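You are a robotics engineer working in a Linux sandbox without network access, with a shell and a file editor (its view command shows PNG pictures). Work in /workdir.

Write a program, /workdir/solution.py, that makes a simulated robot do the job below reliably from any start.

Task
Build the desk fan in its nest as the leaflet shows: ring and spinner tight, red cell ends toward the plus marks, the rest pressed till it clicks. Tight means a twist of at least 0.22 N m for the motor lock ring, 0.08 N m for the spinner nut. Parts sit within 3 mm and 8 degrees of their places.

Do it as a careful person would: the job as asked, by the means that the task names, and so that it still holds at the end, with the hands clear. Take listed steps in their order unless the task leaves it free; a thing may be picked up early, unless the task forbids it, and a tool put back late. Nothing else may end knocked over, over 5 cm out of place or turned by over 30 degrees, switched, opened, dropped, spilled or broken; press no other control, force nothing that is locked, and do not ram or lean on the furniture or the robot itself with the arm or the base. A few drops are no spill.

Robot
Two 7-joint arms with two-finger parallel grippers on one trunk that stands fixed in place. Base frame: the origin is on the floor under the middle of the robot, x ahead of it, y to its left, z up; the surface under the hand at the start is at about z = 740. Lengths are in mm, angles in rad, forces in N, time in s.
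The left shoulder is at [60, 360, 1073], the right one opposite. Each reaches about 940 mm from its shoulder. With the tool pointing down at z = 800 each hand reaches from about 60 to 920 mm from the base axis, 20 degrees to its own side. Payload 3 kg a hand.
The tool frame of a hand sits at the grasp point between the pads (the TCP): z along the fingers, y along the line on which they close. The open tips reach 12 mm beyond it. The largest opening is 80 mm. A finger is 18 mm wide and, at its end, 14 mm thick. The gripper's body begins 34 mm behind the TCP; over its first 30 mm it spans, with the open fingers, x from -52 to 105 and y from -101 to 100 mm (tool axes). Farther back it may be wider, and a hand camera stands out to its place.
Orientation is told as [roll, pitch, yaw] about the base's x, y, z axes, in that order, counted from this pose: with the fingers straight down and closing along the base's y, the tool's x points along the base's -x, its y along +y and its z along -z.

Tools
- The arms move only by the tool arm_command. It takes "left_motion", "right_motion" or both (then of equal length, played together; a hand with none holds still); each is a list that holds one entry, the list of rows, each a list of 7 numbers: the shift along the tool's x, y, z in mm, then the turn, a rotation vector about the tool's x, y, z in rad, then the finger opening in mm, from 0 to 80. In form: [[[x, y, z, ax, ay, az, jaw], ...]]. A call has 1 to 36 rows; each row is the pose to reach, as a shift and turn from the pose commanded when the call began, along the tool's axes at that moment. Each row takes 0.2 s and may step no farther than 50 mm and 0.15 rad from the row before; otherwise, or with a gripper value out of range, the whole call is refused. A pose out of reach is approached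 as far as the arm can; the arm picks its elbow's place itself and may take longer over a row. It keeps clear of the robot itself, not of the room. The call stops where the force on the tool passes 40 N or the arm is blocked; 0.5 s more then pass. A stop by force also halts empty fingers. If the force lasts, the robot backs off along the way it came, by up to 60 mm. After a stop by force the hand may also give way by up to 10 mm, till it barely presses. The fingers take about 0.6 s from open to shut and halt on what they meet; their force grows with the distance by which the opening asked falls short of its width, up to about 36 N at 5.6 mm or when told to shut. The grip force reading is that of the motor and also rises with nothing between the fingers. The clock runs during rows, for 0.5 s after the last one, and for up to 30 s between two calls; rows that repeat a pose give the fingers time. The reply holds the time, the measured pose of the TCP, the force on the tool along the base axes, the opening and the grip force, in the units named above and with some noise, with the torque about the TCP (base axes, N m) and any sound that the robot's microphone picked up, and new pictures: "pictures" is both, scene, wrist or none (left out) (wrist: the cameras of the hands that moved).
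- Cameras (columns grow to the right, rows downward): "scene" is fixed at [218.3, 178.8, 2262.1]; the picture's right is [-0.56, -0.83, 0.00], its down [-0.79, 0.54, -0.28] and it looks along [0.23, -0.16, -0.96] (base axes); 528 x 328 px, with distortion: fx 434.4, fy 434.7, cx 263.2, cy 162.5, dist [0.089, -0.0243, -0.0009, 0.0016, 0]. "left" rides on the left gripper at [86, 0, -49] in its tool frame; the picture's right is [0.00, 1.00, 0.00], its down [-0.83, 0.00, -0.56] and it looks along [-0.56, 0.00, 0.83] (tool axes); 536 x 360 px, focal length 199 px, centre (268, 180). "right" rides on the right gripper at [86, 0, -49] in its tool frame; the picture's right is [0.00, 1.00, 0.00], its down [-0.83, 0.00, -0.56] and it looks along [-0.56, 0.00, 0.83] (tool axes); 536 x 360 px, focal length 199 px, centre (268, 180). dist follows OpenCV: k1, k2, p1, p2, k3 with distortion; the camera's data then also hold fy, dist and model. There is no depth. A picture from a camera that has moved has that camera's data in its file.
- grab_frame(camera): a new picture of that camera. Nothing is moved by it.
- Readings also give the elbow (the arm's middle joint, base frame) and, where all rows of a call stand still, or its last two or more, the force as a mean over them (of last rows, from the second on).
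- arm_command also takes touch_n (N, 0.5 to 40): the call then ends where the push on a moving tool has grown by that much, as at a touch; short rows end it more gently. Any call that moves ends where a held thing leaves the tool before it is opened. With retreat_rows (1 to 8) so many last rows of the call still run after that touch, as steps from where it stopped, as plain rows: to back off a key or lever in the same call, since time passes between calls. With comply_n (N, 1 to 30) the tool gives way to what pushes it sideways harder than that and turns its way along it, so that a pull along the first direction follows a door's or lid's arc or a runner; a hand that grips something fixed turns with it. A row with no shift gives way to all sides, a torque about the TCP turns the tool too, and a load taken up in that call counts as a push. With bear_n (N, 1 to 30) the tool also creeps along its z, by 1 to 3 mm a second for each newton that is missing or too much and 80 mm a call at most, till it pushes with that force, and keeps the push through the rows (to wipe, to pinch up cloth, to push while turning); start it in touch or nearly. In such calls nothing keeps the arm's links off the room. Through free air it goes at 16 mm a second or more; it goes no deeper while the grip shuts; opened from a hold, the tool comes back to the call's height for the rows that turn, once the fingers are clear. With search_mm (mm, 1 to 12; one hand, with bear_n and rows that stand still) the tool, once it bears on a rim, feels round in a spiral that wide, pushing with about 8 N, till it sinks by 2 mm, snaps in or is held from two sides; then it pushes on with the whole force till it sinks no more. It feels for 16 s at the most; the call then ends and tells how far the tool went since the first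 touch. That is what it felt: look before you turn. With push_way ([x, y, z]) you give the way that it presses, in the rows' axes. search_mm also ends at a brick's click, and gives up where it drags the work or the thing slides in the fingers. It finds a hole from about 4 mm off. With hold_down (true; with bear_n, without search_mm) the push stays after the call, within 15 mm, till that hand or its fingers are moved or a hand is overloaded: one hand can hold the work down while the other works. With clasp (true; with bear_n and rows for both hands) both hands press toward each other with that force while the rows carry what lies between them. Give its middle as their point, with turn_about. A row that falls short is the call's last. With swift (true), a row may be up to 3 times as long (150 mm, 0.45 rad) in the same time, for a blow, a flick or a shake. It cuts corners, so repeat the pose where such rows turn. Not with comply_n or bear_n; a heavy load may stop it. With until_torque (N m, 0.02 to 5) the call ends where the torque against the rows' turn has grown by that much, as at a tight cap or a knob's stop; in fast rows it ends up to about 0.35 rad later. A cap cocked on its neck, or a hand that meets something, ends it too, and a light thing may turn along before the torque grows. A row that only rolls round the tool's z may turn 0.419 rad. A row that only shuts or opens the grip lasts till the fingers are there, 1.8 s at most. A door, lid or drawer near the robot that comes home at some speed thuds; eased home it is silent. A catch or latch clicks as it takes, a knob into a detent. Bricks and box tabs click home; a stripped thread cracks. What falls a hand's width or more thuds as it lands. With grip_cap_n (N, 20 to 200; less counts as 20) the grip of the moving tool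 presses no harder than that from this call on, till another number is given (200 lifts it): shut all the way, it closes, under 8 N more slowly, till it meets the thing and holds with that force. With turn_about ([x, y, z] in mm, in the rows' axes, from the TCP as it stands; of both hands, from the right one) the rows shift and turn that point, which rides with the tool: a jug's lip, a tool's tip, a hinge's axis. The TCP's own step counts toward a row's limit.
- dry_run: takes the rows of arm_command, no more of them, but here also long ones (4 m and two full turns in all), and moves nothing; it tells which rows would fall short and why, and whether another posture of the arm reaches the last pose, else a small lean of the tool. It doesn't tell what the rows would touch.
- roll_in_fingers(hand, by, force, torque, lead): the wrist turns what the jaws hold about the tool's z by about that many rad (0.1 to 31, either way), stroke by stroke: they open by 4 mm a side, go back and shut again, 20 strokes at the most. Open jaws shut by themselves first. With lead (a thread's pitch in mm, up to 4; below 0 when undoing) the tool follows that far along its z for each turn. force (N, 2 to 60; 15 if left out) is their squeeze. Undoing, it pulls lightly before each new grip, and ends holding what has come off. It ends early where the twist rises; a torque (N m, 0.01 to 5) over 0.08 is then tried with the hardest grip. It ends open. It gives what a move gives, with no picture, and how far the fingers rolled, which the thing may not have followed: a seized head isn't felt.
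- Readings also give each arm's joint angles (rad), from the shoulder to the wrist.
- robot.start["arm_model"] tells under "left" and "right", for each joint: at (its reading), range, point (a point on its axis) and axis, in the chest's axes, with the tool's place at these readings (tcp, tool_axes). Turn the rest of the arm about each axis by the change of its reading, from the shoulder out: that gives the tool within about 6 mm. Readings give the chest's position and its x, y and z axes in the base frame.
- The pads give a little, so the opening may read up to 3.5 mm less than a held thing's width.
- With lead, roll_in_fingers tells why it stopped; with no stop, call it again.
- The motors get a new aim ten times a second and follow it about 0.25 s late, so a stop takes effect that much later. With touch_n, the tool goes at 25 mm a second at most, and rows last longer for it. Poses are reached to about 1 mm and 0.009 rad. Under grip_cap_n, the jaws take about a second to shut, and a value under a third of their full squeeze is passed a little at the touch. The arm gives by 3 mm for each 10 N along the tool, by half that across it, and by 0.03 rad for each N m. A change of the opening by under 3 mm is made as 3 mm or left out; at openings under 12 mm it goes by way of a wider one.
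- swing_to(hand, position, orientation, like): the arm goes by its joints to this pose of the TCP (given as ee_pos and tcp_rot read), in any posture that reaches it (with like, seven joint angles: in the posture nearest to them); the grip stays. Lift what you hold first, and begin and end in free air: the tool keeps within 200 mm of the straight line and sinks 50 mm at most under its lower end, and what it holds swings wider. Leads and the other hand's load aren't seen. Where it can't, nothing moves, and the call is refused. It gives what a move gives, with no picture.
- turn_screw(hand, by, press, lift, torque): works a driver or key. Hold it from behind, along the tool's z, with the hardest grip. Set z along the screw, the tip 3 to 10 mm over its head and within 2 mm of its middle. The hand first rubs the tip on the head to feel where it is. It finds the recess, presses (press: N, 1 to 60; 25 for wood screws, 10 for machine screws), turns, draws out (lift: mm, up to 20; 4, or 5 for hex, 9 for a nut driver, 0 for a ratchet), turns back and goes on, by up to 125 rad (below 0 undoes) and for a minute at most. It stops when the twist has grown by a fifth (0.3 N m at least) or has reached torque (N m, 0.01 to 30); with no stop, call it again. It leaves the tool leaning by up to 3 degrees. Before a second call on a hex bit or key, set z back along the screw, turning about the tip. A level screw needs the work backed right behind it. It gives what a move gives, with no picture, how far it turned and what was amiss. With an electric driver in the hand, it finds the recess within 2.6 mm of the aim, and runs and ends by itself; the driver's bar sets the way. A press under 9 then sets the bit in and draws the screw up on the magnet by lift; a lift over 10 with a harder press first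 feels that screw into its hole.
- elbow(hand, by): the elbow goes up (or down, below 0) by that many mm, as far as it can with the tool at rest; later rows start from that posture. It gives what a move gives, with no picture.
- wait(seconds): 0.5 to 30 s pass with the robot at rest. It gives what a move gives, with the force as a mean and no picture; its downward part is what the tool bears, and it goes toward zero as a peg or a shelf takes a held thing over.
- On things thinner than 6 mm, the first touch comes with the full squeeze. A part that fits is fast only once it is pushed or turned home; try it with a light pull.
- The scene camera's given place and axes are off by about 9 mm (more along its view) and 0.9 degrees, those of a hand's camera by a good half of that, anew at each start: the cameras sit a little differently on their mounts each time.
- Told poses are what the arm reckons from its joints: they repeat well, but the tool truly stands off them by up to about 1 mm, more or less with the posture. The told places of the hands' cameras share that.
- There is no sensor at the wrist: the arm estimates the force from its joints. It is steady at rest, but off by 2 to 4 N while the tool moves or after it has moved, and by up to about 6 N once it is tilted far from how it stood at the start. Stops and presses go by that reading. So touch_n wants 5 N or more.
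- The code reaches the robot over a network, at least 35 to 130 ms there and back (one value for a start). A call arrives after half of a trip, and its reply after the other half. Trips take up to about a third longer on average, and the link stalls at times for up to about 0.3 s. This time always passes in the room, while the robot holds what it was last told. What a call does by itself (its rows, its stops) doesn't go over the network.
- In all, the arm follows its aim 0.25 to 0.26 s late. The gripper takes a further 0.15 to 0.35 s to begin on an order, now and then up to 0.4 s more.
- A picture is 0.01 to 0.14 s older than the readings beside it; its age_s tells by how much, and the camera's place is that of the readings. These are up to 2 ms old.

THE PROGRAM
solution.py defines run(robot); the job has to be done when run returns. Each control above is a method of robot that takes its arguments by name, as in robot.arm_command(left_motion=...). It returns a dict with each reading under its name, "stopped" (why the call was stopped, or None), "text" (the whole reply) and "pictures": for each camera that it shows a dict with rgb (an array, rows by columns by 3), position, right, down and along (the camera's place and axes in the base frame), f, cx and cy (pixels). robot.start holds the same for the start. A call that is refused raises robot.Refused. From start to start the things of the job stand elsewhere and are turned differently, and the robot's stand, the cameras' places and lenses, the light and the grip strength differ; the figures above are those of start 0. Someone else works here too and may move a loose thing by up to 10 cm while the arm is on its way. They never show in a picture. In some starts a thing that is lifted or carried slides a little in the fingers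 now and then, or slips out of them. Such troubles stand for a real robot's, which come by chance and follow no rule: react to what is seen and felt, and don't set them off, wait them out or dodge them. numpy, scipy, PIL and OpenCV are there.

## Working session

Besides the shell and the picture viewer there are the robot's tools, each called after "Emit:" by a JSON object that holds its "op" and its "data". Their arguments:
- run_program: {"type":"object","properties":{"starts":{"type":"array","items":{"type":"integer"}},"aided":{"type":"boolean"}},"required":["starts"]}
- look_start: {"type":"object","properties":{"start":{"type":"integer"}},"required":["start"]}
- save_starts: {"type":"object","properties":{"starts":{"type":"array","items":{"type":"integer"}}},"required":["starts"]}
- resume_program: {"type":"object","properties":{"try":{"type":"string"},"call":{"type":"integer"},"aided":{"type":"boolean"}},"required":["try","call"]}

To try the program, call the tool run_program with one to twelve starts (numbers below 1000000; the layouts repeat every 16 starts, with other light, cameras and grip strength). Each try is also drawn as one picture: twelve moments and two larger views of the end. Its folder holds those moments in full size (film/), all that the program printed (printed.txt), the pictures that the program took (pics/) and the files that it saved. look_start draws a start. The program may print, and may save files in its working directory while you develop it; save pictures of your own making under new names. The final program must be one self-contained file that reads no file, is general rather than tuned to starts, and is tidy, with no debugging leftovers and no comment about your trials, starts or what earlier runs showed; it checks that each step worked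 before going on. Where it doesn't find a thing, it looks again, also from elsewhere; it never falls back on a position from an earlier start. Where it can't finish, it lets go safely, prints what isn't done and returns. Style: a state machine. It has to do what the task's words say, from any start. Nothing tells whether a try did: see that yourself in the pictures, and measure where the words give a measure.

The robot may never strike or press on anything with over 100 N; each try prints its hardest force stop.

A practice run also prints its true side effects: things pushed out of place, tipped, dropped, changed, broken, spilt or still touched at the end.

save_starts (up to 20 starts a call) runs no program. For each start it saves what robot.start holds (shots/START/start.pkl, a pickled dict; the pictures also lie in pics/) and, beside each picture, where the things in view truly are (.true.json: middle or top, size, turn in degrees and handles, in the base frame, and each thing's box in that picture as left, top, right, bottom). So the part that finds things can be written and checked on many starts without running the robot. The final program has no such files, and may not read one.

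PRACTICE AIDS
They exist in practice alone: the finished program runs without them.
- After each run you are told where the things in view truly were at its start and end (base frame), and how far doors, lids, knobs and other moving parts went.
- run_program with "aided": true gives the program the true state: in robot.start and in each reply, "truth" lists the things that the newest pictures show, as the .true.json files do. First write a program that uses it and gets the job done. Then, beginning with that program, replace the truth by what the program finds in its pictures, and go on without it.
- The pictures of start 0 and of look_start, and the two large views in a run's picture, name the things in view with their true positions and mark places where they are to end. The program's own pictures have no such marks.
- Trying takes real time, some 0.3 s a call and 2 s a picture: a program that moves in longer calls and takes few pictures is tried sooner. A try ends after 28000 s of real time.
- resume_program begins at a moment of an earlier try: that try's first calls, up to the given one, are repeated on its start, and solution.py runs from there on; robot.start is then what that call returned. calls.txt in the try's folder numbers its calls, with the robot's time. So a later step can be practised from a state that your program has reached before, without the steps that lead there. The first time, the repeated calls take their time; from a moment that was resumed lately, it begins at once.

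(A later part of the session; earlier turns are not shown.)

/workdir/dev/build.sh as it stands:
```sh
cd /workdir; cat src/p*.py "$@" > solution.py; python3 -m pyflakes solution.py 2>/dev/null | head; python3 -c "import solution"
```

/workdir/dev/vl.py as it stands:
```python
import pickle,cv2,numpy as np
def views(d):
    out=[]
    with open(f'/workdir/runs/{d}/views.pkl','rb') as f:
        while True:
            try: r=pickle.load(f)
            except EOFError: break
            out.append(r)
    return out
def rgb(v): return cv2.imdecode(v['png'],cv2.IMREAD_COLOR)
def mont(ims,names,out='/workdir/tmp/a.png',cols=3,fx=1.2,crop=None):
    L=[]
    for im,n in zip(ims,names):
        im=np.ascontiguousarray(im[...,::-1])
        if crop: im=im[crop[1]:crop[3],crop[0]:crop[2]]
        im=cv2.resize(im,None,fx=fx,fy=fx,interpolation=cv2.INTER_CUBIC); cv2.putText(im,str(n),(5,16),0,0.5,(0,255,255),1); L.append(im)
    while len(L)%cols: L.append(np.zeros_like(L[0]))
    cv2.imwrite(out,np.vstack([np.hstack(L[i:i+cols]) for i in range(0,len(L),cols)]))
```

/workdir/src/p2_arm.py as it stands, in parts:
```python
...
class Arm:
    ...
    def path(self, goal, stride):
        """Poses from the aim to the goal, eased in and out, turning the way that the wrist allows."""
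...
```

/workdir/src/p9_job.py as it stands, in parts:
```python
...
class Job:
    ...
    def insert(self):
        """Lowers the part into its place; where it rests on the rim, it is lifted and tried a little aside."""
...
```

View /workdir/tmp/a.png

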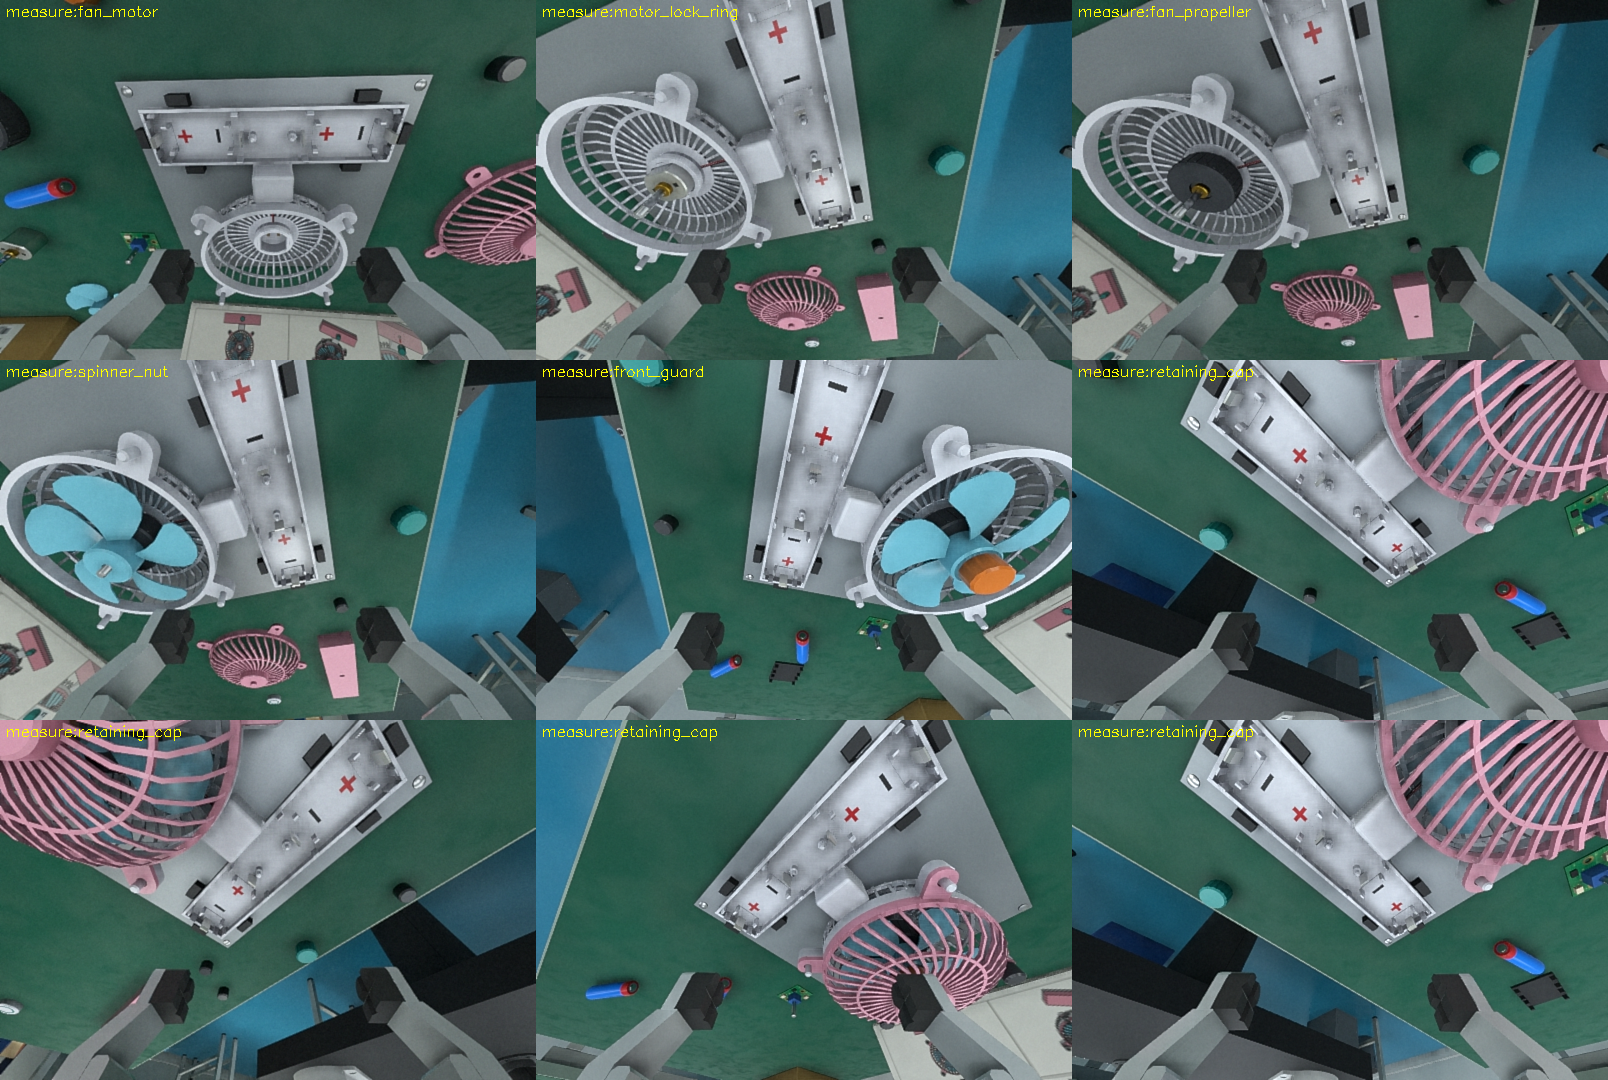

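```bash
cd /workdir && cat > tmp/t_m.py <<'E'
import sys,re; sys.path.insert(0,'dev')
from off import *
from vl import views
for d in ('015_start11','015_start5','015_start7','015_start14'):
    meas=[l.split('goal')[0][6:] for l in open(f'runs/{d}/trace.txt') if l.startswith('# fan')]
    print(d,[l.strip()[6:] for l in open(f'runs/{d}/trace.txt') if l.startswith('# cal')])
    rs=[r for r in views(d) if r['tag'].startswith('measure')]
    for r,m in list(zip(rs,meas))[:10]:
        t=[t for t in r['truth'] if 'body' in t['name']]
        e=[t for t in r['truth'] if t['name']=='fan motor']
        print('  ',r['tag'][8:].ljust(16),m,[(x['centre'][:2],x['yaw'],x['tilt']) for x in t],[x['centre'][:2] for x in e], 'yaw %.2f'%r[r['hand']+'_tcp_rot'][2],r['pic'].get('age_s'))
E
python3 tmp/t_m.py
```

```text
015_start11 ['left [684.69  30.33 740.  ] -0.0035 [-0.5 -1.7  6.7]', 'right [685.58  30.56 740.  ] -0.0012 [-0.3  0.3  2.5]']
   fan_motor        right [685.37  30.58] 0.0003  [([648.0, 30.0], -90.0, 0)] [[693.0, -275.0]] yaw -0.00 0.099
   motor_lock_ring  right [686.06  30.03] -0.0013  [([649.0, 29.0], -90.0, 0)] [[686.0, 29.0]] yaw 1.30 0.105
   fan_propeller    right [685.92  30.6 ] 0.0024  [([648.0, 30.0], -90.0, 0)] [[685.0, 30.0]] yaw 1.30 0.103
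   spinner_nut      right [686.81  30.19] -0.0018  [([649.0, 30.0], -90.0, 0)] [[685.0, 30.0]] yaw 1.31 0.118
   front_guard      left [685.34  30.11] -0.004  [([649.0, 29.0], -90.0, 0)] [[685.0, 29.0]] yaw -1.31 0.096
   retaining_cap    left [685.08  29.91] -0.0039  [([649.0, 29.0], -90.0, 0)] [[685.0, 29.0]] yaw -2.36 0.122
   retaining_cap    right [686.02  29.62] -0.0033  [([648.0, 29.0], -90.0, 0)] [[685.0, 29.0]] yaw 2.36 0.119
   retaining_cap    left [685.2  29.8] -0.0041  [([649.0, 29.0], -90.0, 0)] [[685.0, 29.0]] yaw -0.79 0.097
   retaining_cap    left [685.26  30.18] -0.0038  [([649.0, 29.0], -90.0, 0)] [[685.0, 29.0]] yaw -2.35 0.122
   centre_cap       left [685.39  29.84] -0.0045  [([649.0, 29.0], -90.0, 0)] [[685.0, 29.0]] yaw -1.32 0.103
015_start5 ['left [735.73  79.89 740.  ] -0.0008 [ 3.9 -1.   0.9]', 'right [734.77  78.22 740.  ] -0.0018 [ 0.3  2.9 -1.3]']
   fan_motor        left [735.78  79.55] -0.0008  [([698.0, 80.0], -90.0, 0)] [[515.0, 29.0]] yaw 0.00 0.046
   motor_lock_ring  left [736.4   79.36] -0.0008  [([699.0, 79.0], -90.0, 0)] [[736.0, 79.0]] yaw -1.04 0.035
   fan_propeller    right [735.19  78.4 ] 0.0019  [([698.0, 80.0], -90.0, 0)] [[735.0, 80.0]] yaw 1.05 0.045
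   spinner_nut      left [736.28  79.66] -0.0014  [([699.0, 80.0], -90.0, 0)] [[735.0, 80.0]] yaw -1.31 0.027
   front_guard      left [736.04  79.82] 0.0032  [([698.0, 80.0], -90.0, 0)] [[735.0, 80.0]] yaw -1.04 0.017
   retaining_cap    left [736.26  79.94] -0.0009  [([699.0, 80.0], -90.0, 0)] [[735.0, 80.0]] yaw -2.36 0.037
   retaining_cap    left [736.1   79.56] -0.0031  [([698.0, 80.0], -90.0, 0)] [[735.0, 80.0]] yaw 2.62 0.043
   retaining_cap    left [736.24  79.09] -0.0028  [([698.0, 79.0], -90.0, 0)] [[735.0, 79.0]] yaw -0.79 0.024
   retaining_cap    left [735.9   78.79] -0.0042  [([698.0, 79.0], -90.0, 0)] [[735.0, 79.0]] yaw -2.36 0.025
   centre_cap       left [736.26  79.02] -0.0029  [([699.0, 79.0], -90.0, 0)] [[735.0, 79.0]] yaw -1.05 0.019
015_start7 ['left [684.35 179.36 740.  ] -0.0032 [0.4 1.3 5.8]', 'right [685.16 180.75 740.  ] -0.0017 [-0.7  1.7  9.6]']
   fan_motor        left [684.24 179.41] -0.0028  [([648.0, 180.0], -90.0, 0)] [[462.0, 121.0]] yaw 0.00 0.026
   motor_lock_ring  left [684.98 179.58] -0.0025  [([649.0, 180.0], -90.0, 0)] [[686.0, 180.0]] yaw -1.05 0.047
   fan_propeller    left [684.64 179.42] 0.0018  [([648.0, 180.0], -90.0, 0)] [[685.0, 180.0]] yaw -1.05 0.016
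   spinner_nut      left [684.8  179.21] -0.0011  [([649.0, 179.0], -90.0, 0)] [[686.0, 179.0]] yaw -1.05 0.041
   front_guard      left [684.11 178.94] -0.0013  [([648.0, 179.0], -90.0, 0)] [[685.0, 179.0]] yaw -1.04 0.026
   retaining_cap    left [684.5 178.6] -0.0041  [([648.0, 179.0], -90.0, 0)] [[685.0, 179.0]] yaw -2.36 0.021
   retaining_cap    left [684.12 178.7 ] -0.0061  [([648.0, 179.0], -90.0, 0)] [[685.0, 179.0]] yaw -0.79 0.048
   retaining_cap    left [684.28 178.72] -0.0053  [([648.0, 179.0], -90.0, 0)] [[685.0, 179.0]] yaw -0.79 0.029
   retaining_cap    left [684.87 178.46] -0.0062  [([648.0, 179.0], -90.0, 0)] [[686.0, 179.0]] yaw -2.36 0.039
   centre_cap       left [683.96 178.37] -0.0085  [([648.0, 179.0], -90.0, 0)] [[685.0, 179.0]] yaw -1.05 0.04
015_start14 ['left [684.97  29.79 740.  ] -0.0 [-3.2  1.6 -8. ]', 'right [684.04  28.65 740.  ] -0.0053 [ 4.8 -2.9  8.3]']
   fan_motor        right [683.86  28.37] -0.0057  [([648.0, 30.0], -90.0, 0)] [[724.0, -381.0]] yaw -0.01 0.086
   motor_lock_ring  left [685.43  29.42] -0.0028  [([648.0, 29.0], -90.0, 0)] [[686.0, 29.0]] yaw -1.31 0.105
   fan_propeller    right [683.97  28.31] -0.0015  [([648.0, 30.0], -90.0, 0)] [[685.0, 30.0]] yaw 1.30 0.091
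   spinner_nut      right [683.75  28.17] -0.0049  [([648.0, 30.0], -90.0, 0)] [[685.0, 30.0]] yaw 1.30 0.089
   front_guard      left [685.2   29.44] -0.0006  [([648.0, 29.0], -90.0, 0)] [[685.0, 30.0]] yaw -1.30 0.089
   retaining_cap    left [685.08  29.56] 0.0002  [([648.0, 29.0], -90.0, 0)] [[685.0, 30.0]] yaw -2.36 0.092
   retaining_cap    right [684.27  28.44] -0.0104  [([648.0, 30.0], -90.0, 0)] [[685.0, 30.0]] yaw 2.35 0.088
   retaining_cap    left [684.98  28.99] -0.0056  [([648.0, 29.0], -90.0, 0)] [[685.0, 29.0]] yaw -0.79 0.095
   retaining_cap    left [685.13  28.81] -0.0054  [([648.0, 29.0], -90.0, 0)] [[685.0, 29.0]] yaw -2.36 0.08
   centre_cap       right [683.89  27.39] -0.0129  [([648.0, 29.0], -90.0, 0)] [[685.0, 29.0]] yaw 1.30 0.078
```

```bash
cd /workdir && sh dev/build.sh dev/trace.py && python3 -c "import ast;ast.parse(open('solution.py').read())"
```

```text
(no output)
```

Emit:
{"op": "run_program", "data": {"starts": [14,19,22,29], "aided": true}}

```text
start 14: the program ran to its end; ended at 1154 s after 490 calls; force stops 0; side effects: none; picture: runs/016_start14/film.png
truly, at the start (base frame, mm): fan motor middle [724.0, -381.0, 769.0], turned 32.0 degrees; fan propeller middle [847.0, -213.0, 750.0], turned 84.0 degrees; front guard middle [731.0, 274.0, 763.0], turned -179.0 degrees; speed board middle [521.0, -292.0, 756.0], turned -118.0 degrees; motor lock ring middle [453.0, -64.0, 750.0], turned 118.0 degrees; spinner nut middle [595.0, -123.0, 747.0], turned 159.0 degrees; centre cap middle [553.0, 203.0, 745.0], turned 62.0 degrees; retaining cap middle [836.0, 5.0, 746.0], turned -174.0 degrees; retaining cap middle [547.0, 263.0, 746.0], turned 37.0 degrees; retaining cap middle [490.0, 2.0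, 746.0], turned -17.0 degrees; retaining cap middle [459.0, 111.0, 746.0], turned 40.0 degrees; battery cell middle [511.0, -149.0, 749.0], turned -44.0 degrees; battery cell middle [801.0, -341.0, 749.0], turned -62.0 degrees; foot cover middle [596.0, 451.0, 750.0], turned -40.0 degrees; speed knob middle [492.0, 234.0, 748.0], turned -118.0 degrees; desk fan cell holder middle [615.0, -315.0, 745.0], turned -90.0 degrees
truly, at the end (base frame, mm): fan propeller middle [683.0, 32.0, 788.0], turned 127.0 degrees; front guard middle [685.0, 29.0, 809.0], turned 180.0 degrees; speed board middle [561.0, 31.0, 771.0], turned -90.0 degrees; motor lock ring middle [685.0, 30.0, 766.0], turned 115.0 degrees; spinner nut middle [685.0, 30.0, 806.0], turned 174.0 degrees; centre cap middle [685.0, 29.0, 832.0], turned 47.0 degrees; retaining cap middle [623.0, -31.0, 797.0], turned 7.0 degrees; retaining cap middle [746.0, -32.0, 797.0], turned -37.0 degrees; retaining cap middle [624.0, 92.0, 797.0], turned 38.0 degrees; battery cell middle [561.0, -29.0, 759.0], turned -90.0 degrees; battery cell middle [561.0, 89.0, 759.0], turned -91.0 degrees; foot cover middle [587.0, 457.0, 750.0], turned -39.0 degrees; speed knob middle [492.0, 234.0, 748.0], turned -118.0 degrees; desk fan cell holder middle [615.0, -315.0, 745.0], turned -90.0 degrees
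foot cover: it rests on the shaft
foot cover: it rests on the shaft
foot cover: it rests on the shaft
Not done: foot cover, speed knob
clock 1153.5 calls 490

start 19: the program ran to its end; ended at 1130 s after 495 calls; force stops 0; side effects: none; picture: runs/016_start19/film.png
truly, at the start (base frame, mm): fan motor middle [584.0, -191.0, 769.0], turned 47.0 degrees; fan propeller middle [854.0, -238.0, 750.0], turned -10.0 degrees; front guard middle [781.0, 219.0, 763.0], turned 85.0 degrees; speed board middle [892.0, -356.0, 756.0], turned 59.0 degrees; motor lock ring middle [505.0, -222.0, 750.0], turned 90.0 degrees; spinner nut middle [734.0, -415.0, 747.0], turned -26.0 degrees; centre cap middle [589.0, 182.0, 745.0], turned 112.0 degrees; retaining cap middle [651.0, 210.0, 746.0], turned -37.0 degrees; retaining cap middle [855.0, 99.0, 746.0], turned 172.0 degrees; retaining cap middle [513.0, 173.0, 746.0], turned -36.0 degrees; retaining cap middle [509.0, 25.0, 746.0], turned -150.0 degrees; battery cell middle [522.0, -132.0, 749.0], turned 61.0 degrees; battery cell middle [604.0, -290.0, 749.0], turned -92.0 degrees; foot cover middle [757.0, 446.0, 750.0], turned -73.0 degrees; speed knob middle [544.0, 235.0, 748.0], turned 44.0 degrees; desk fan cell holder middle [665.0, -365.0, 745.0], turned -90.0 degrees
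truly, at the end (base frame, mm): fan propeller middle [738.0, -18.0, 788.0], turned 21.0 degrees; front guard middle [736.0, -19.0, 809.0], turned 90.0 degrees; motor lock ring middle [736.0, -20.0, 766.0], turned 88.0 degrees; centre cap middle [736.0, -19.0, 832.0], turned 97.0 degrees; retaining cap middle [674.0, 42.0, 797.0], turned -52.0 degrees; retaining cap middle [674.0, -81.0, 797.0], turned -66.0 degrees; retaining cap middle [797.0, -81.0, 797.0], turned -166.0 degrees; foot cover middle [612.0, -20.0, 766.0], turned -90.0 degrees; speed knob middle [612.0, -19.0, 784.0], turned 29.0 degrees
The fan is built.
clock 1130.4 calls 495

start 22: the program ran to its end; ended at 454 s after 185 calls; force stops 0; side effects: none; picture: runs/016_start22/film.png
truly, at the start (base frame, mm): fan motor middle [426.0, -73.0, 769.0], turned 150.0 degrees; fan propeller middle [619.0, -106.0, 750.0], turned -137.0 degrees; front guard middle [544.0, 352.0, 763.0], turned -85.0 degrees; speed board middle [367.0, -146.0, 756.0], turned -132.0 degrees; motor lock ring middle [567.0, -316.0, 750.0], turned 135.0 degrees; spinner nut middle [311.0, -141.0, 747.0], turned -85.0 degrees; centre cap middle [321.0, 345.0, 745.0], turned -113.0 degrees; retaining cap middle [342.0, -7.0, 746.0], turned -40.0 degrees; retaining cap middle [396.0, 390.0, 746.0], turned 142.0 degrees; retaining cap middle [659.0, 303.0, 746.0], turned 166.0 degrees; retaining cap middle [339.0, 297.0, 746.0], turned -56.0 degrees; battery cell middle [485.0, -109.0, 749.0], turned -77.0 degrees; battery cell middle [378.0, -359.0, 749.0], turned 25.0 degrees; foot cover middle [460.0, 527.0, 750.0], turned -169.0 degrees; speed knob middle [417.0, 290.0, 748.0], turned 58.0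 degrees; desk fan cell holder middle [465.0, -215.0, 745.0], turned -90.0 degrees
truly, at the end (base frame, mm): fan propeller middle [534.0, 127.0, 788.0], turned -123.0 degrees; front guard middle [544.0, 352.0, 763.0], turned -85.0 degrees; speed board middle [367.0, -146.0, 756.0], turned -132.0 degrees; spinner nut middle [536.0, 130.0, 811.0], turned 170.0 degrees; retaining cap middle [342.0, -7.0, 746.0], turned -40.0 degrees; retaining cap middle [659.0, 303.0, 746.0], turned 166.0 degrees; battery cell middle [485.0, -109.0, 749.0], turned -77.0 degrees; battery cell middle [378.0, -359.0, 749.0], turned 25.0 degrees; foot cover middle [460.0, 527.0, 750.0], turned -169.0 degrees; desk fan body middle [499.0, 130.0, 773.0], turned -90.0 degrees; desk fan leaflet middle [862.0, 110.0, 873.0], turned -94.0 degrees; desk fan cell holder middle [465.0, -215.0, 745.0], turned -90.0 degrees
spinner nut: the left hand does not get where it should
spinner nut: the left hand does not get where it should
spinner nut: the left hand does not get where it should
spinner nut: the left hand does not get where it should
spinner nut: the left hand does not get where it should
the left hand does not get where it should
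Not done: spinner nut, front guard, retaining cap, retaining cap, retaining cap, retaining cap, centre cap, battery cell, battery cell, speed board, foot cover, speed knob
clock 454.0 calls 185

start 29: the program ran to its end; ended at 1075 s after 457 calls; force stops 0; side effects: none; picture: runs/016_start29/film.png
truly, at the start (base frame, mm): fan motor middle [527.0, 28.0, 769.0], turned 44.0 degrees; fan propeller middle [755.0, -139.0, 750.0], turned -79.0 degrees; front guard middle [807.0, 325.0, 763.0], turned -3.0 degrees; speed board middle [864.0, -186.0, 756.0], turned -102.0 degrees; motor lock ring middle [768.0, -360.0, 750.0], turned -18.0 degrees; spinner nut middle [587.0, -174.0, 747.0], turned -104.0 degrees; centre cap middle [562.0, 358.0, 745.0], turned -10.0 degrees; retaining cap middle [655.0, -108.0, 746.0], turned 60.0 degrees; retaining cap middle [677.0, 288.0, 746.0], turned 110.0 degrees; retaining cap middle [620.0, -76.0, 746.0], turned 178.0 degrees; retaining cap middle [583.0, 228.0, 746.0], turned 175.0 degrees; battery cell middle [556.0, -345.0, 749.0], turned -97.0 degrees; battery cell middle [816.0, -272.0, 749.0], turned 93.0 degrees; foot cover middle [792.0, 501.0, 750.0], turned -150.0 degrees; speed knob middle [521.0, 156.0, 748.0], turned -105.0 degrees; desk fan cell holder middle [665.0, -265.0, 745.0], turned -90.0 degrees
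truly, at the end (base frame, mm): fan propeller middle [737.0, 77.0, 788.0], turned -64.0 degrees; front guard middle [736.0, 80.0, 809.0], turned 0.0 degrees; speed board middle [611.0, 80.0, 771.0], turned -90.0 degrees; centre cap middle [736.0, 80.0, 832.0], turned -26.0 degrees; retaining cap middle [797.0, 18.0, 797.0], turned 46.0 degrees; retaining cap middle [797.0, 141.0, 797.0], turned 98.0 degrees; retaining cap middle [674.0, 19.0, 797.0], turned 177.0 degrees; retaining cap middle [674.0, 142.0, 797.0], turned 172.0 degrees; foot cover middle [611.0, 80.0, 766.0], turned -90.0 degrees; speed knob middle [611.0, 80.0, 784.0], turned -106.0 degrees
The fan is built.
clock 1074.7 calls 457
```

```bash
cd /workdir; grep -n "spinner_nut\|^#" runs/016_start22/trace.txt | sed -n '/spinner_nut/,$p' | head -50 | cut -c1-330
```

```text
147:134 measure:spinner_nut l t=364.8 n=2  p=[535.2, 130.7, 890.1] r=[-0.003, 0.002, -1.307] F=[-1.2, 0.9, -0.8] Tz=0.13 w=12.8 q3=0.075 
148:135 measure:spinner_nut l t=366.4 n=5  p=[415.8, 110.4, 889.3] r=[0.002, 0.0, -1.305] F=[-1.3, 1.3, 0.3] Tz=0.04 w=80.1 q3=0.157 
149:136 measure:spinner_nut l t=367.4 n=2 {'pictures': 'wrist'} p=[416.1, 109.9, 860.1] r=[0.0, 0.0, -1.305] F=[-0.7, 0.6, 0.2] Tz=0.12 w=80.1 q3=0.154 
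150:# fan left [535.1  129.95] 0.0014 goal [535.1  129.95]
151:137 approach:spinner_nut l t=368.2 n=1  p=[416.2, 109.9, 889.9] r=[-0.002, 0.0, -1.306] F=[-1.7, 0.9, -0.6] Tz=-0.11 w=80.1 q3=0.161 
152:138 approach:spinner_nut l t=371.2 n=12  p=[260.4, -170.1, 889.5] r=[0.0, 0.005, -2.62] F=[-1.0, 1.6, 0.1] Tz=0.03 w=80.1 q3=0.469 
153:139 approach:spinner_nut l t=372.4 n=3 {'pictures': 'wrist'} p=[260.6, -169.8, 806.9] r=[0.002, 0.002, -2.616] F=[0.7, 1.2, 1.1] Tz=-0.02 w=80.1 q3=0.358 
154:140 approach:spinner_nut l t=373.6 n=3 {'pictures': 'wrist'} p=[312.1, -138.8, 796.2] r=[0.002, 0.002, -2.616] F=[-0.2, -0.1, 1.0] Tz=0.05 w=80.1 q3=0.342 
155:141 pick:spinner_nut l t=374.9 n=2  p=[311.4, -140.2, 771.6] r=[0.002, 0.002, -2.616] F=[-1.5, 1.1, 1.0] Tz=0.1 w=42.0 q3=0.311 
156:142 pick:spinner_nut l t=376.5 n=5 {'touch_n': 12} p=[311.1, -140.0, 761.4] r=[0.002, 0.002, -2.616] F=[0.5, 1.6, 0.7] Tz=0.25 w=42.0 q3=0.298 
157:143 pick:spinner_nut l t=377.5 n=2 {'touch_n': 12} p=[310.3, -141.0, 756.2] r=[0.002, 0.002, -2.616] F=[-1.7, 1.2, 0.8] Tz=0.15 w=42.0 q3=0.291 
158:144 pick:spinner_nut l t=379.3 n=3  p=[310.3, -140.8, 756.1] r=[0.002, 0.002, -2.616] F=[-1.9, 1.9, 1.1] Tz=0.12 w=24.7 q3=0.291 
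159:145 carry:spinner_nut l t=381.1 n=6  p=[311.0, -139.9, 835.3] r=[0.002, 0.002, -2.616] F=[-0.1, 1.0, -1.2] Tz=-0.05 w=24.7 q3=0.401 H=20.2 
160:146 carry:spinner_nut l t=384.3 n=13  p=[536.4, 129.1, 834.3] r=[-0.002, 0.003, -1.309] F=[-1.9, 2.1, 0.5] Tz=-0.06 w=24.7 q3=0.058 H=19.2 
161:147 insert:spinner_nut l t=385.1 n=1  p=[536.1, 129.2, 838.8] r=[-0.004, 0.005, -1.31] F=[-1.6, 1.1, -0.2] Tz=-0.19 w=24.7 q3=0.059 H=23.7 
162:148 insert:spinner_nut l t=386.9 n=6 {'touch_n': 9} p=[535.0, 128.7, 825.6] r=[-0.002, 0.005, -1.31] F=[-1.4, -0.3, 1.3] Tz=0.05 w=24.7 q3=0.058 H=10.5 
163:149 insert:spinner_nut l t=389.5 n=10 {'bear_n': 5} p=[535.5, 128.7, 821.1] r=[0.0, 0.003, -1.301] F=[-2.2, 1.7, 4.7] Tz=0.01 w=24.7 q3=0.054 H=6.0 
164:150 screw:spinner_nut l t=420.5 n=0 {'by': 9.42477796076938, 'force': 20, 'torque': 0.12, 'lead': 1} p=[534.9, 130.6, 820.5] r=[-0.005, 0.004, 1.834] F=[-1.5, 0.0, -0.9] Tz=-0.08 w=39.1 q3=0.792 fingers rolled: 9.425 | strokes: 4
165:151 screw:spinner_nut l t=422.4 n=20  p=[535.6, 131.1, 820.3] r=[-0.002, -0.002, 1.37] F=[-1.2, 1.2, 1.0] Tz=0.12 w=39.1 q3=1.342 left hand out of reach, approached as far as the arm can: row 5 (row 5: joint 7 at its end (1 is at the shoulder); short by 0.0 mm and 0.087 rad)
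166:152 screw:spinner_nut l t=423.4 n=20  p=[535.8, 131.2, 820.7] r=[-0.002, 0.002, 1.361] F=[-1.0, 2.0, 0.8] Tz=0.16 w=39.1 q3=1.424 left hand out of reach, approached as far as the arm can: row 2 (row 2: joint 7 at its end (1 is at the shoulder); short by 0.0 mm and 0.122 rad)
167:153 screw:spinner_nut l t=424.4 n=20  p=[535.6, 130.9, 820.8] r=[-0.002, 0.002, 1.361] F=[-1.1, 1.8, 0.4] Tz=0.16 w=39.1 q3=1.424 left hand out of reach, approached as far as the arm can: row 2 (row 2: joint 7 at its end (1 is at the shoulder); short by 0.0 mm and 0.14 rad)
168:154 screw:spinner_nut l t=425.4 n=20  p=[535.6, 130.9, 820.8] r=[-0.002, 0.002, 1.361] F=[-1.2, 2.1, 0.7] Tz=0.16 w=39.1 q3=1.424 left hand out of reach, approached as far as the arm can: row 2 (row 2: joint 7 at its end (1 is at the shoulder); short by 0.0 mm and 0.14 rad)
169:# SETBACK screw the left hand does not get where it should
170:155 recover:spinner_nut l t=427.0 n=3  p=[535.6, 130.9, 820.8] r=[-0.002, 0.002, 1.361] F=[-0.9, 2.3, 0.4] Tz=0.16 w=47.1 q3=1.424 
171:156 recover:spinner_nut l t=428.1 n=2  p=[535.1, 130.1, 854.6] r=[-0.002, 0.002, 1.361] F=[-1.0, 0.0, 0.6] Tz=0.03 w=47.1 q3=1.517 
172:157 recover:spinner_nut l t=429.3 n=2  p=[535.0, 131.0, 929.8] r=[-0.002, 0.005, 1.363] F=[-1.0, 1.7, -1.2] Tz=-0.2 w=47.1 q3=1.728 
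173:158 recover:spinner_nut l t=430.6 n=13  p=[533.4, 132.9, 930.6] r=[-0.002, 0.004, 1.361] F=[-0.8, -0.1, -0.9] Tz=-0.08 w=80.1 q3=1.773 left hand out of reach, approached as far as the arm can: row 1 (row 1: joint 2, 7 at its end (1 is at the shoulder); short by 11.0 mm and 0.035 rad)
174:159 recover:spinner_nut l t=431.4 n=13  p=[530.6, 134.5, 931.7] r=[-0.002, 0.004, 1.353] F=[-1.6, 0.5, 0.6] Tz=-0.1 w=80.1 q3=1.775 left hand out of reach, approached as far as the arm can: row 1 (row 1: joint 2, 7 at its end (1 is at the shoulder); short by 12.0 mm and 0.035 rad)
175:160 recover:spinner_nut l t=432.2 n=13  p=[529.5, 135.9, 932.4] r=[-0.005, -0.009, 1.353] F=[-0.9, 0.1, 0.5] Tz=-0.06 w=80.1 q3=1.775 left hand out of reach, approached as far as the arm can: row 1 (row 1: joint 2, 7 at its end (1 is at the shoulder); short by 12.0 mm and 0.035 rad)
176:161 recover:spinner_nut l t=433.0 n=13  p=[527.6, 138.3, 933.6] r=[-0.005, -0.004, 1.352] F=[-0.6, 0.1, 0.3] Tz=-0.19 w=80.1 q3=1.777 left hand out of reach, approached as far as the arm can: row 1 (row 1: joint 2, 7 at its end (1 is at the shoulder); short by 12.0 mm and 0.035 rad)
177:# SETBACK recover the left hand does not get where it should
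178:162 recover:spinner_nut l t=434.2 n=3  p=[527.6, 138.3, 933.5] r=[-0.005, -0.005, 1.352] F=[-0.8, 0.0, 0.2] Tz=-0.19 w=80.1 q3=1.777 
179:163 recover:spinner_nut l t=435.0 n=1  p=[527.6, 138.3, 933.5] r=[-0.005, -0.005, 1.352] F=[-0.5, -0.1, 0.0] Tz=-0.18 w=80.1 q3=1.777 
180:164 recover:spinner_nut l t=435.9 n=13  p=[526.1, 139.9, 933.7] r=[-0.005, -0.004, 1.352] F=[0.1, 0.8, 0.2] Tz=-0.18 w=80.1 q3=1.782 left hand out of reach, approached as far as the arm can: row 1 (row 1: joint 2, 7 at its end (1 is at the shoulder); short by 12.0 mm and 0.035 rad)
181:165 recover:spinner_nut l t=436.7 n=13  p=[523.7, 141.5, 935.1] r=[-0.005, -0.005, 1.352] F=[-0.1, 0.4, 0.7] Tz=-0.21 w=80.1 q3=1.785 left hand out of reach, approached as far as the arm can: row 1 (row 1: joint 2, 7 at its end (1 is at the shoulder); short by 12.0 mm and 0.035 rad)
182:166 recover:spinner_nut l t=437.5 n=13  p=[522.4, 143.4, 935.3] r=[-0.005, -0.005, 1.352] F=[-1.4, 0.8, -0.7] Tz=-0.23 w=80.1 q3=1.785 left hand out of reach, approached as far as the arm can: row 1 (row 1: joint 2, 7 at its end (1 is at the shoulder); short by 12.0 mm and 0.035 rad)
183:167 recover:spinner_nut l t=438.2 n=12  p=[520.4, 145.9, 936.3] r=[-0.009, -0.012, 1.347] F=[-1.3, -0.7, 0.0] Tz=-0.21 w=80.1 q3=1.787 left hand out of reach, approached as far as the arm can: row 1 (row 1: joint 2, 7 at its end (1 is at the shoulder); short by 13.0 mm and 0.052 rad)
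184:# SETBACK recover the left hand does not get where it should
185:168 recover:spinner_nut l t=439.4 n=3  p=[520.3, 145.7, 936.2] r=[-0.007, -0.012, 1.347] F=[-1.6, -0.6, -0.1] Tz=-0.2 w=80.1 q3=1.787 
186:169 recover:spinner_nut l t=440.3 n=1  p=[520.3, 145.7, 936.2] r=[-0.007, -0.012, 1.347] F=[-1.2, -0.6, 0.2] Tz=-0.21 w=80.1 q3=1.787 
187:170 recover:spinner_nut l t=441.1 n=12  p=[518.8, 147.3, 937.4] r=[-0.009, -0.012, 1.347] F=[-1.5, 0.1, -0.2] Tz=-0.2 w=80.1 q3=1.789 left hand out of reach, approached as far as the arm can: row 1 (row 1: joint 2, 7 at its end (1 is at the shoulder); short by 13.0 mm and 0.052 rad)
188:171 recover:spinner_nut l t=441.9 n=12  p=[516.4, 148.9, 938.2] r=[-0.007, -0.012, 1.347] F=[-1.2, 0.1, 1.2] Tz=-0.08 w=80.1 q3=1.791 left hand out of reach, approached as far as the arm can: row 1 (row 1: joint 2, 7 at its end (1 is at the shoulder); short by 13.0 mm and 0.052 rad)
189:172 recover:spinner_nut l t=442.6 n=12  p=[514.6, 150.6, 939.4] r=[-0.007, -0.012, 1.347] F=[-1.1, 0.1, 0.9] Tz=-0.09 w=80.1 q3=1.792 left hand out of reach, approached as far as the arm can: row 1 (row 1: joint 2, 7 at its end (1 is at the shoulder); short by 13.0 mm and 0.052 rad)
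190:173 recover:spinner_nut l t=443.5 n=12  p=[512.8, 152.4, 939.9] r=[-0.013, -0.021, 1.341] F=[0.6, 0.8, 0.4] Tz=-0.06 w=80.1 q3=1.792 left hand out of reach, approached as far as the arm can: row 1 (row 1: joint 2, 7 at its end (1 is at the shoulder); short by 13.0 mm and 0.052 rad)
191:# SETBACK recover the left hand does not get where it should
192:174 recover:spinner_nut l t=444.7 n=3  p=[512.9, 152.2, 940.1] r=[-0.013, -0.021, 1.341] F=[0.2, 0.8, 0.1] Tz=-0.1 w=80.1 q3=1.792 
193:175 recover:spinner_nut l t=445.5 n=1  p=[512.9, 152.2, 940.1] r=[-0.013, -0.021, 1.341] F=[0.3, 0.7, 0.1] Tz=-0.1 w=80.1 q3=1.792 
194:176 recover:spinner_nut l t=446.3 n=12  p=[511.6, 153.9, 941.1] r=[-0.013, -0.021, 1.341] F=[-0.8, 0.7, -0.4] Tz=-0.18 w=80.1 q3=1.794 left hand out of reach, approached as far as the arm can: row 1 (row 1: joint 2, 7 at its end (1 is at the shoulder); short by 13.0 mm and 0.052 rad)
195:177 recover:spinner_nut l t=447.2 n=12  p=[509.0, 155.4, 942.0] r=[-0.013, -0.021, 1.341] F=[-1.7, 2.1, -0.2] Tz=-0.11 w=80.1 q3=1.801 left hand out of reach, approached as far as the arm can: row 1 (row 1: joint 2, 7 at its end (1 is at the shoulder); short by 13.0 mm and 0.052 rad)
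196:178 recover:spinner_nut l t=448.0 n=12  p=[507.6, 157.0, 942.0] r=[-0.013, -0.021, 1.341] F=[-1.4, 1.1, 0.4] Tz=-0.17 w=80.1 q3=1.801 left hand out of reach, approached as far as the arm can: row 1 (row 1: joint 2, 7 at its end (1 is at the shoulder); short by 13.0 mm and 0.052 rad)
```

```bash
cd /workdir && grep -n "foot_cover\|^#" runs/016_start14/trace.txt | sed -n '/foot_cover/,$p' | head -36 | cut -c1-260
```

```text
426:388 choose:foot_cover r t=944.5 n=5  p=[559.0, 29.3, 929.7] r=[0.002, 0.0, -0.003] F=[0.5, 0.8, -0.6] Tz=-0.01 w=0.0 q3=0.072 
427:389 choose:foot_cover r t=948.2 n=16  p=[400.1, -559.0, 1052.1] r=[-0.002, 0.007, 0.0] F=[1.2, 2.1, 0.3] Tz=0.0 w=80.0 q3=-0.51 
428:# plan left final [648. 407. 766.] 48 64.0 yaw -0.69 pitch 0.13 -> [560.  30. 756.] yaw -1.57 cost 2.8 cpu 0.0
429:390 measure:foot_cover l t=952.1 n=17  p=[559.9, -36.1, 889.9] r=[-0.002, 0.002, -1.571] F=[2.0, 0.4, -0.5] Tz=0.03 w=80.0 q3=0.754 
430:391 measure:foot_cover l t=953.4 n=3 {'pictures': 'wrist'} p=[560.4, -34.7, 825.6] r=[0.0, 0.0, -1.578] F=[2.0, -2.1, -0.6] Tz=-0.04 w=80.0 q3=0.689 
431:# fan left [685.62  28.88] -0.0042 goal [561.62  29.4 ]
432:392 approach:foot_cover l t=954.4 n=2  p=[559.6, -34.8, 889.9] r=[0.0, 0.0, -1.578] F=[3.2, -0.2, 0.1] Tz=-0.14 w=80.0 q3=0.766 
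433:393 approach:foot_cover l t=957.5 n=13  p=[641.0, 412.2, 889.8] r=[0.002, 0.131, -0.693] F=[4.4, -1.8, -0.8] Tz=0.05 w=80.0 q3=0.518 
434:394 approach:foot_cover l t=958.7 n=3 {'pictures': 'wrist'} p=[641.3, 412.2, 802.5] r=[0.002, 0.131, -0.693] F=[4.0, -0.3, 0.3] Tz=-0.13 w=80.0 q3=0.424 
435:395 approach:foot_cover l t=959.6 n=2 {'pictures': 'wrist'} p=[648.1, 407.6, 792.3] r=[0.002, 0.131, -0.693] F=[2.9, 1.0, -0.8] Tz=0.0 w=80.0 q3=0.412 
436:396 pick:foot_cover l t=961.2 n=1  p=[647.1, 407.9, 779.4] r=[0.002, 0.131, -0.693] F=[2.9, -0.4, 0.0] Tz=0.01 w=64.0 q3=0.398 
437:397 pick:foot_cover l t=962.1 n=2 {'touch_n': 12} p=[648.3, 408.1, 770.9] r=[0.002, 0.131, -0.693] F=[2.1, 0.1, 0.9] Tz=0.1 w=64.0 q3=0.387 
438:398 pick:foot_cover l t=962.9 n=1 {'touch_n': 12} p=[648.2, 408.2, 765.9] r=[-0.006, 0.126, -0.693] F=[1.3, -0.5, 1.4] Tz=-0.01 w=64.0 q3=0.387 
439:399 pick:foot_cover l t=964.9 n=3  p=[648.2, 408.2, 765.9] r=[-0.006, 0.126, -0.693] F=[1.1, -0.6, 1.5] Tz=0.01 w=47.4 q3=0.387 
440:400 carry:foot_cover l t=967.0 n=8  p=[647.3, 408.7, 874.4] r=[-0.007, 0.126, -0.693] F=[3.6, -1.2, -1.8] Tz=-0.09 w=47.4 q3=0.506 H=92.5 
441:401 carry:foot_cover l t=970.8 n=16  p=[560.4, -39.1, 873.4] r=[-0.005, 0.126, -1.574] F=[1.6, 0.7, 0.0] Tz=-0.12 w=47.4 q3=0.719 H=91.5 
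442:402 insert:foot_cover l t=972.9 n=8 {'pictures': 'wrist'} p=[561.0, -38.5, 810.0] r=[-0.007, 0.126, -1.581] F=[2.0, -1.0, 0.0] Tz=-0.1 w=47.4 q3=0.646 H=28.1 
443:403 insert:foot_cover l t=974.7 n=6 {'touch_n': 9} p=[561.7, -39.3, 800.3] r=[0.0, 0.127, -1.571] F=[1.2, -0.5, 4.8] Tz=-0.1 w=47.4 q3=0.63 H=19.2 
444:404 insert:foot_cover l t=976.8 n=10 {'touch_n': 7} p=[560.9, -40.2, 790.7] r=[0.0, 0.121, -1.576] F=[2.2, -2.0, -0.4] Tz=-0.04 w=47.4 q3=0.62 H=9.2 stopped in row 8 (left hand): the force on the tool changed by as much as was asked; the commanded pose now
445:405 insert:foot_cover l t=978.6 n=6 {'bear_n': 8, 'pictures': 'wrist'} p=[560.8, -40.0, 786.5] r=[-0.014, 0.1, -1.579] F=[-0.2, -2.0, 8.2] Tz=-0.05 w=47.4 q3=0.625 H=3.6 
446:# SETBACK insert it rests on the shaft
447:406 carry:foot_cover l t=980.6 n=7  p=[560.4, -39.5, 871.9] r=[-0.011, 0.112, -1.578] F=[2.9, -0.3, -1.9] Tz=-0.14 w=47.4 q3=0.702 H=105.8 
448:407 carry:foot_cover l t=984.4 n=16  p=[648.9, 409.3, 874.3] r=[0.0, 0.12, -0.691] F=[2.6, -2.0, -1.0] Tz=0.02 w=47.4 q3=0.476 H=108.8 
449:408 set_down:foot_cover l t=986.7 n=9  p=[647.9, 408.3, 779.6] r=[-0.007, 0.115, -0.691] F=[3.2, 0.2, 0.2] Tz=0.04 w=47.4 q3=0.382 H=13.7 
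450:409 set_down:foot_cover l t=988.6 n=9 {'touch_n': 6} p=[647.8, 408.2, 771.2] r=[-0.009, 0.115, -0.691] F=[3.8, 0.0, -0.7] Tz=-0.04 w=47.4 q3=0.372 H=5.3 stopped in row 7 (left hand): the force on the tool changed by as much as was asked; the commanded pose
451:410 set_down:foot_cover l t=990.1 n=3  p=[647.8, 408.2, 771.2] r=[-0.007, 0.115, -0.691] F=[3.8, -0.1, -0.5] Tz=-0.04 w=64.3 q3=0.372 H=5.3 
452:411 set_down:foot_cover l t=991.6 n=5  p=[647.5, 408.3, 801.0] r=[-0.009, 0.115, -0.691] F=[2.8, -1.5, -1.7] Tz=-0.08 w=64.3 q3=0.4 
453:412 set_down:foot_cover l t=993.0 n=3  p=[648.3, 408.5, 801.1] r=[-0.009, 0.115, -0.691] F=[2.8, -0.9, -0.9] Tz=-0.15 w=71.4 q3=0.4 
454:413 set_down:foot_cover l t=993.9 n=2  p=[647.5, 408.1, 844.9] r=[-0.009, 0.115, -0.693] F=[3.3, -1.5, -0.1] Tz=0.06 w=71.4 q3=0.436 
455:414 set_down:foot_cover l t=994.9 n=2  p=[648.3, 408.3, 929.5] r=[-0.009, 0.115, -0.691] F=[2.9, -0.7, -1.8] Tz=0.17 w=71.4 q3=0.49 
456:415 set_down:foot_cover l t=997.2 n=9  p=[399.5, 559.6, 1050.8] r=[0.0, -0.007, 0.002] F=[3.0, -0.2, -1.1] Tz=-0.09 w=80.0 q3=0.262 
457:416 set_down:foot_cover l t=999.4 n=0  p=[399.3, 560.1, 1050.9] r=[0.002, 0.003, 0.003] F=[3.5, 0.5, 0.1] Tz=0.06 w=80.0 q3=-0.618 
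458:417 survey:foot_cover l t=1002.4 n=12 {'pictures': 'wrist'} p=[440.7, 188.2, 1030.5] r=[0.0, 0.299, 0.0] F=[4.2, 0.6, -1.5] Tz=-0.02 w=80.0 q3=-0.103 
459:418 survey:foot_cover l t=1004.5 n=8 {'pictures': 'wrist'} p=[640.5, 188.1, 1030.9] r=[0.0, 0.299, 0.0] F=[3.6, 0.0, 0.1] Tz=0.02 w=80.0 q3=-0.199 
460:419 survey:foot_cover l t=1007.1 n=10 {'pictures': 'wrist'} p=[641.6, 469.0, 1030.4] r=[-0.002, 0.299, 0.0] F=[3.2, -1.7, -0.3] Tz=-0.02 w=80.0 q3=-0.346 
461:420 survey:foot_cover l t=1009.3 n=8 {'pictures': 'wrist'} p=[441.1, 469.6, 1029.6] r=[-0.002, 0.297, 0.0] F=[3.5, 1.0, -0.9] Tz=0.02 w=80.0 q3=-0.356 
```

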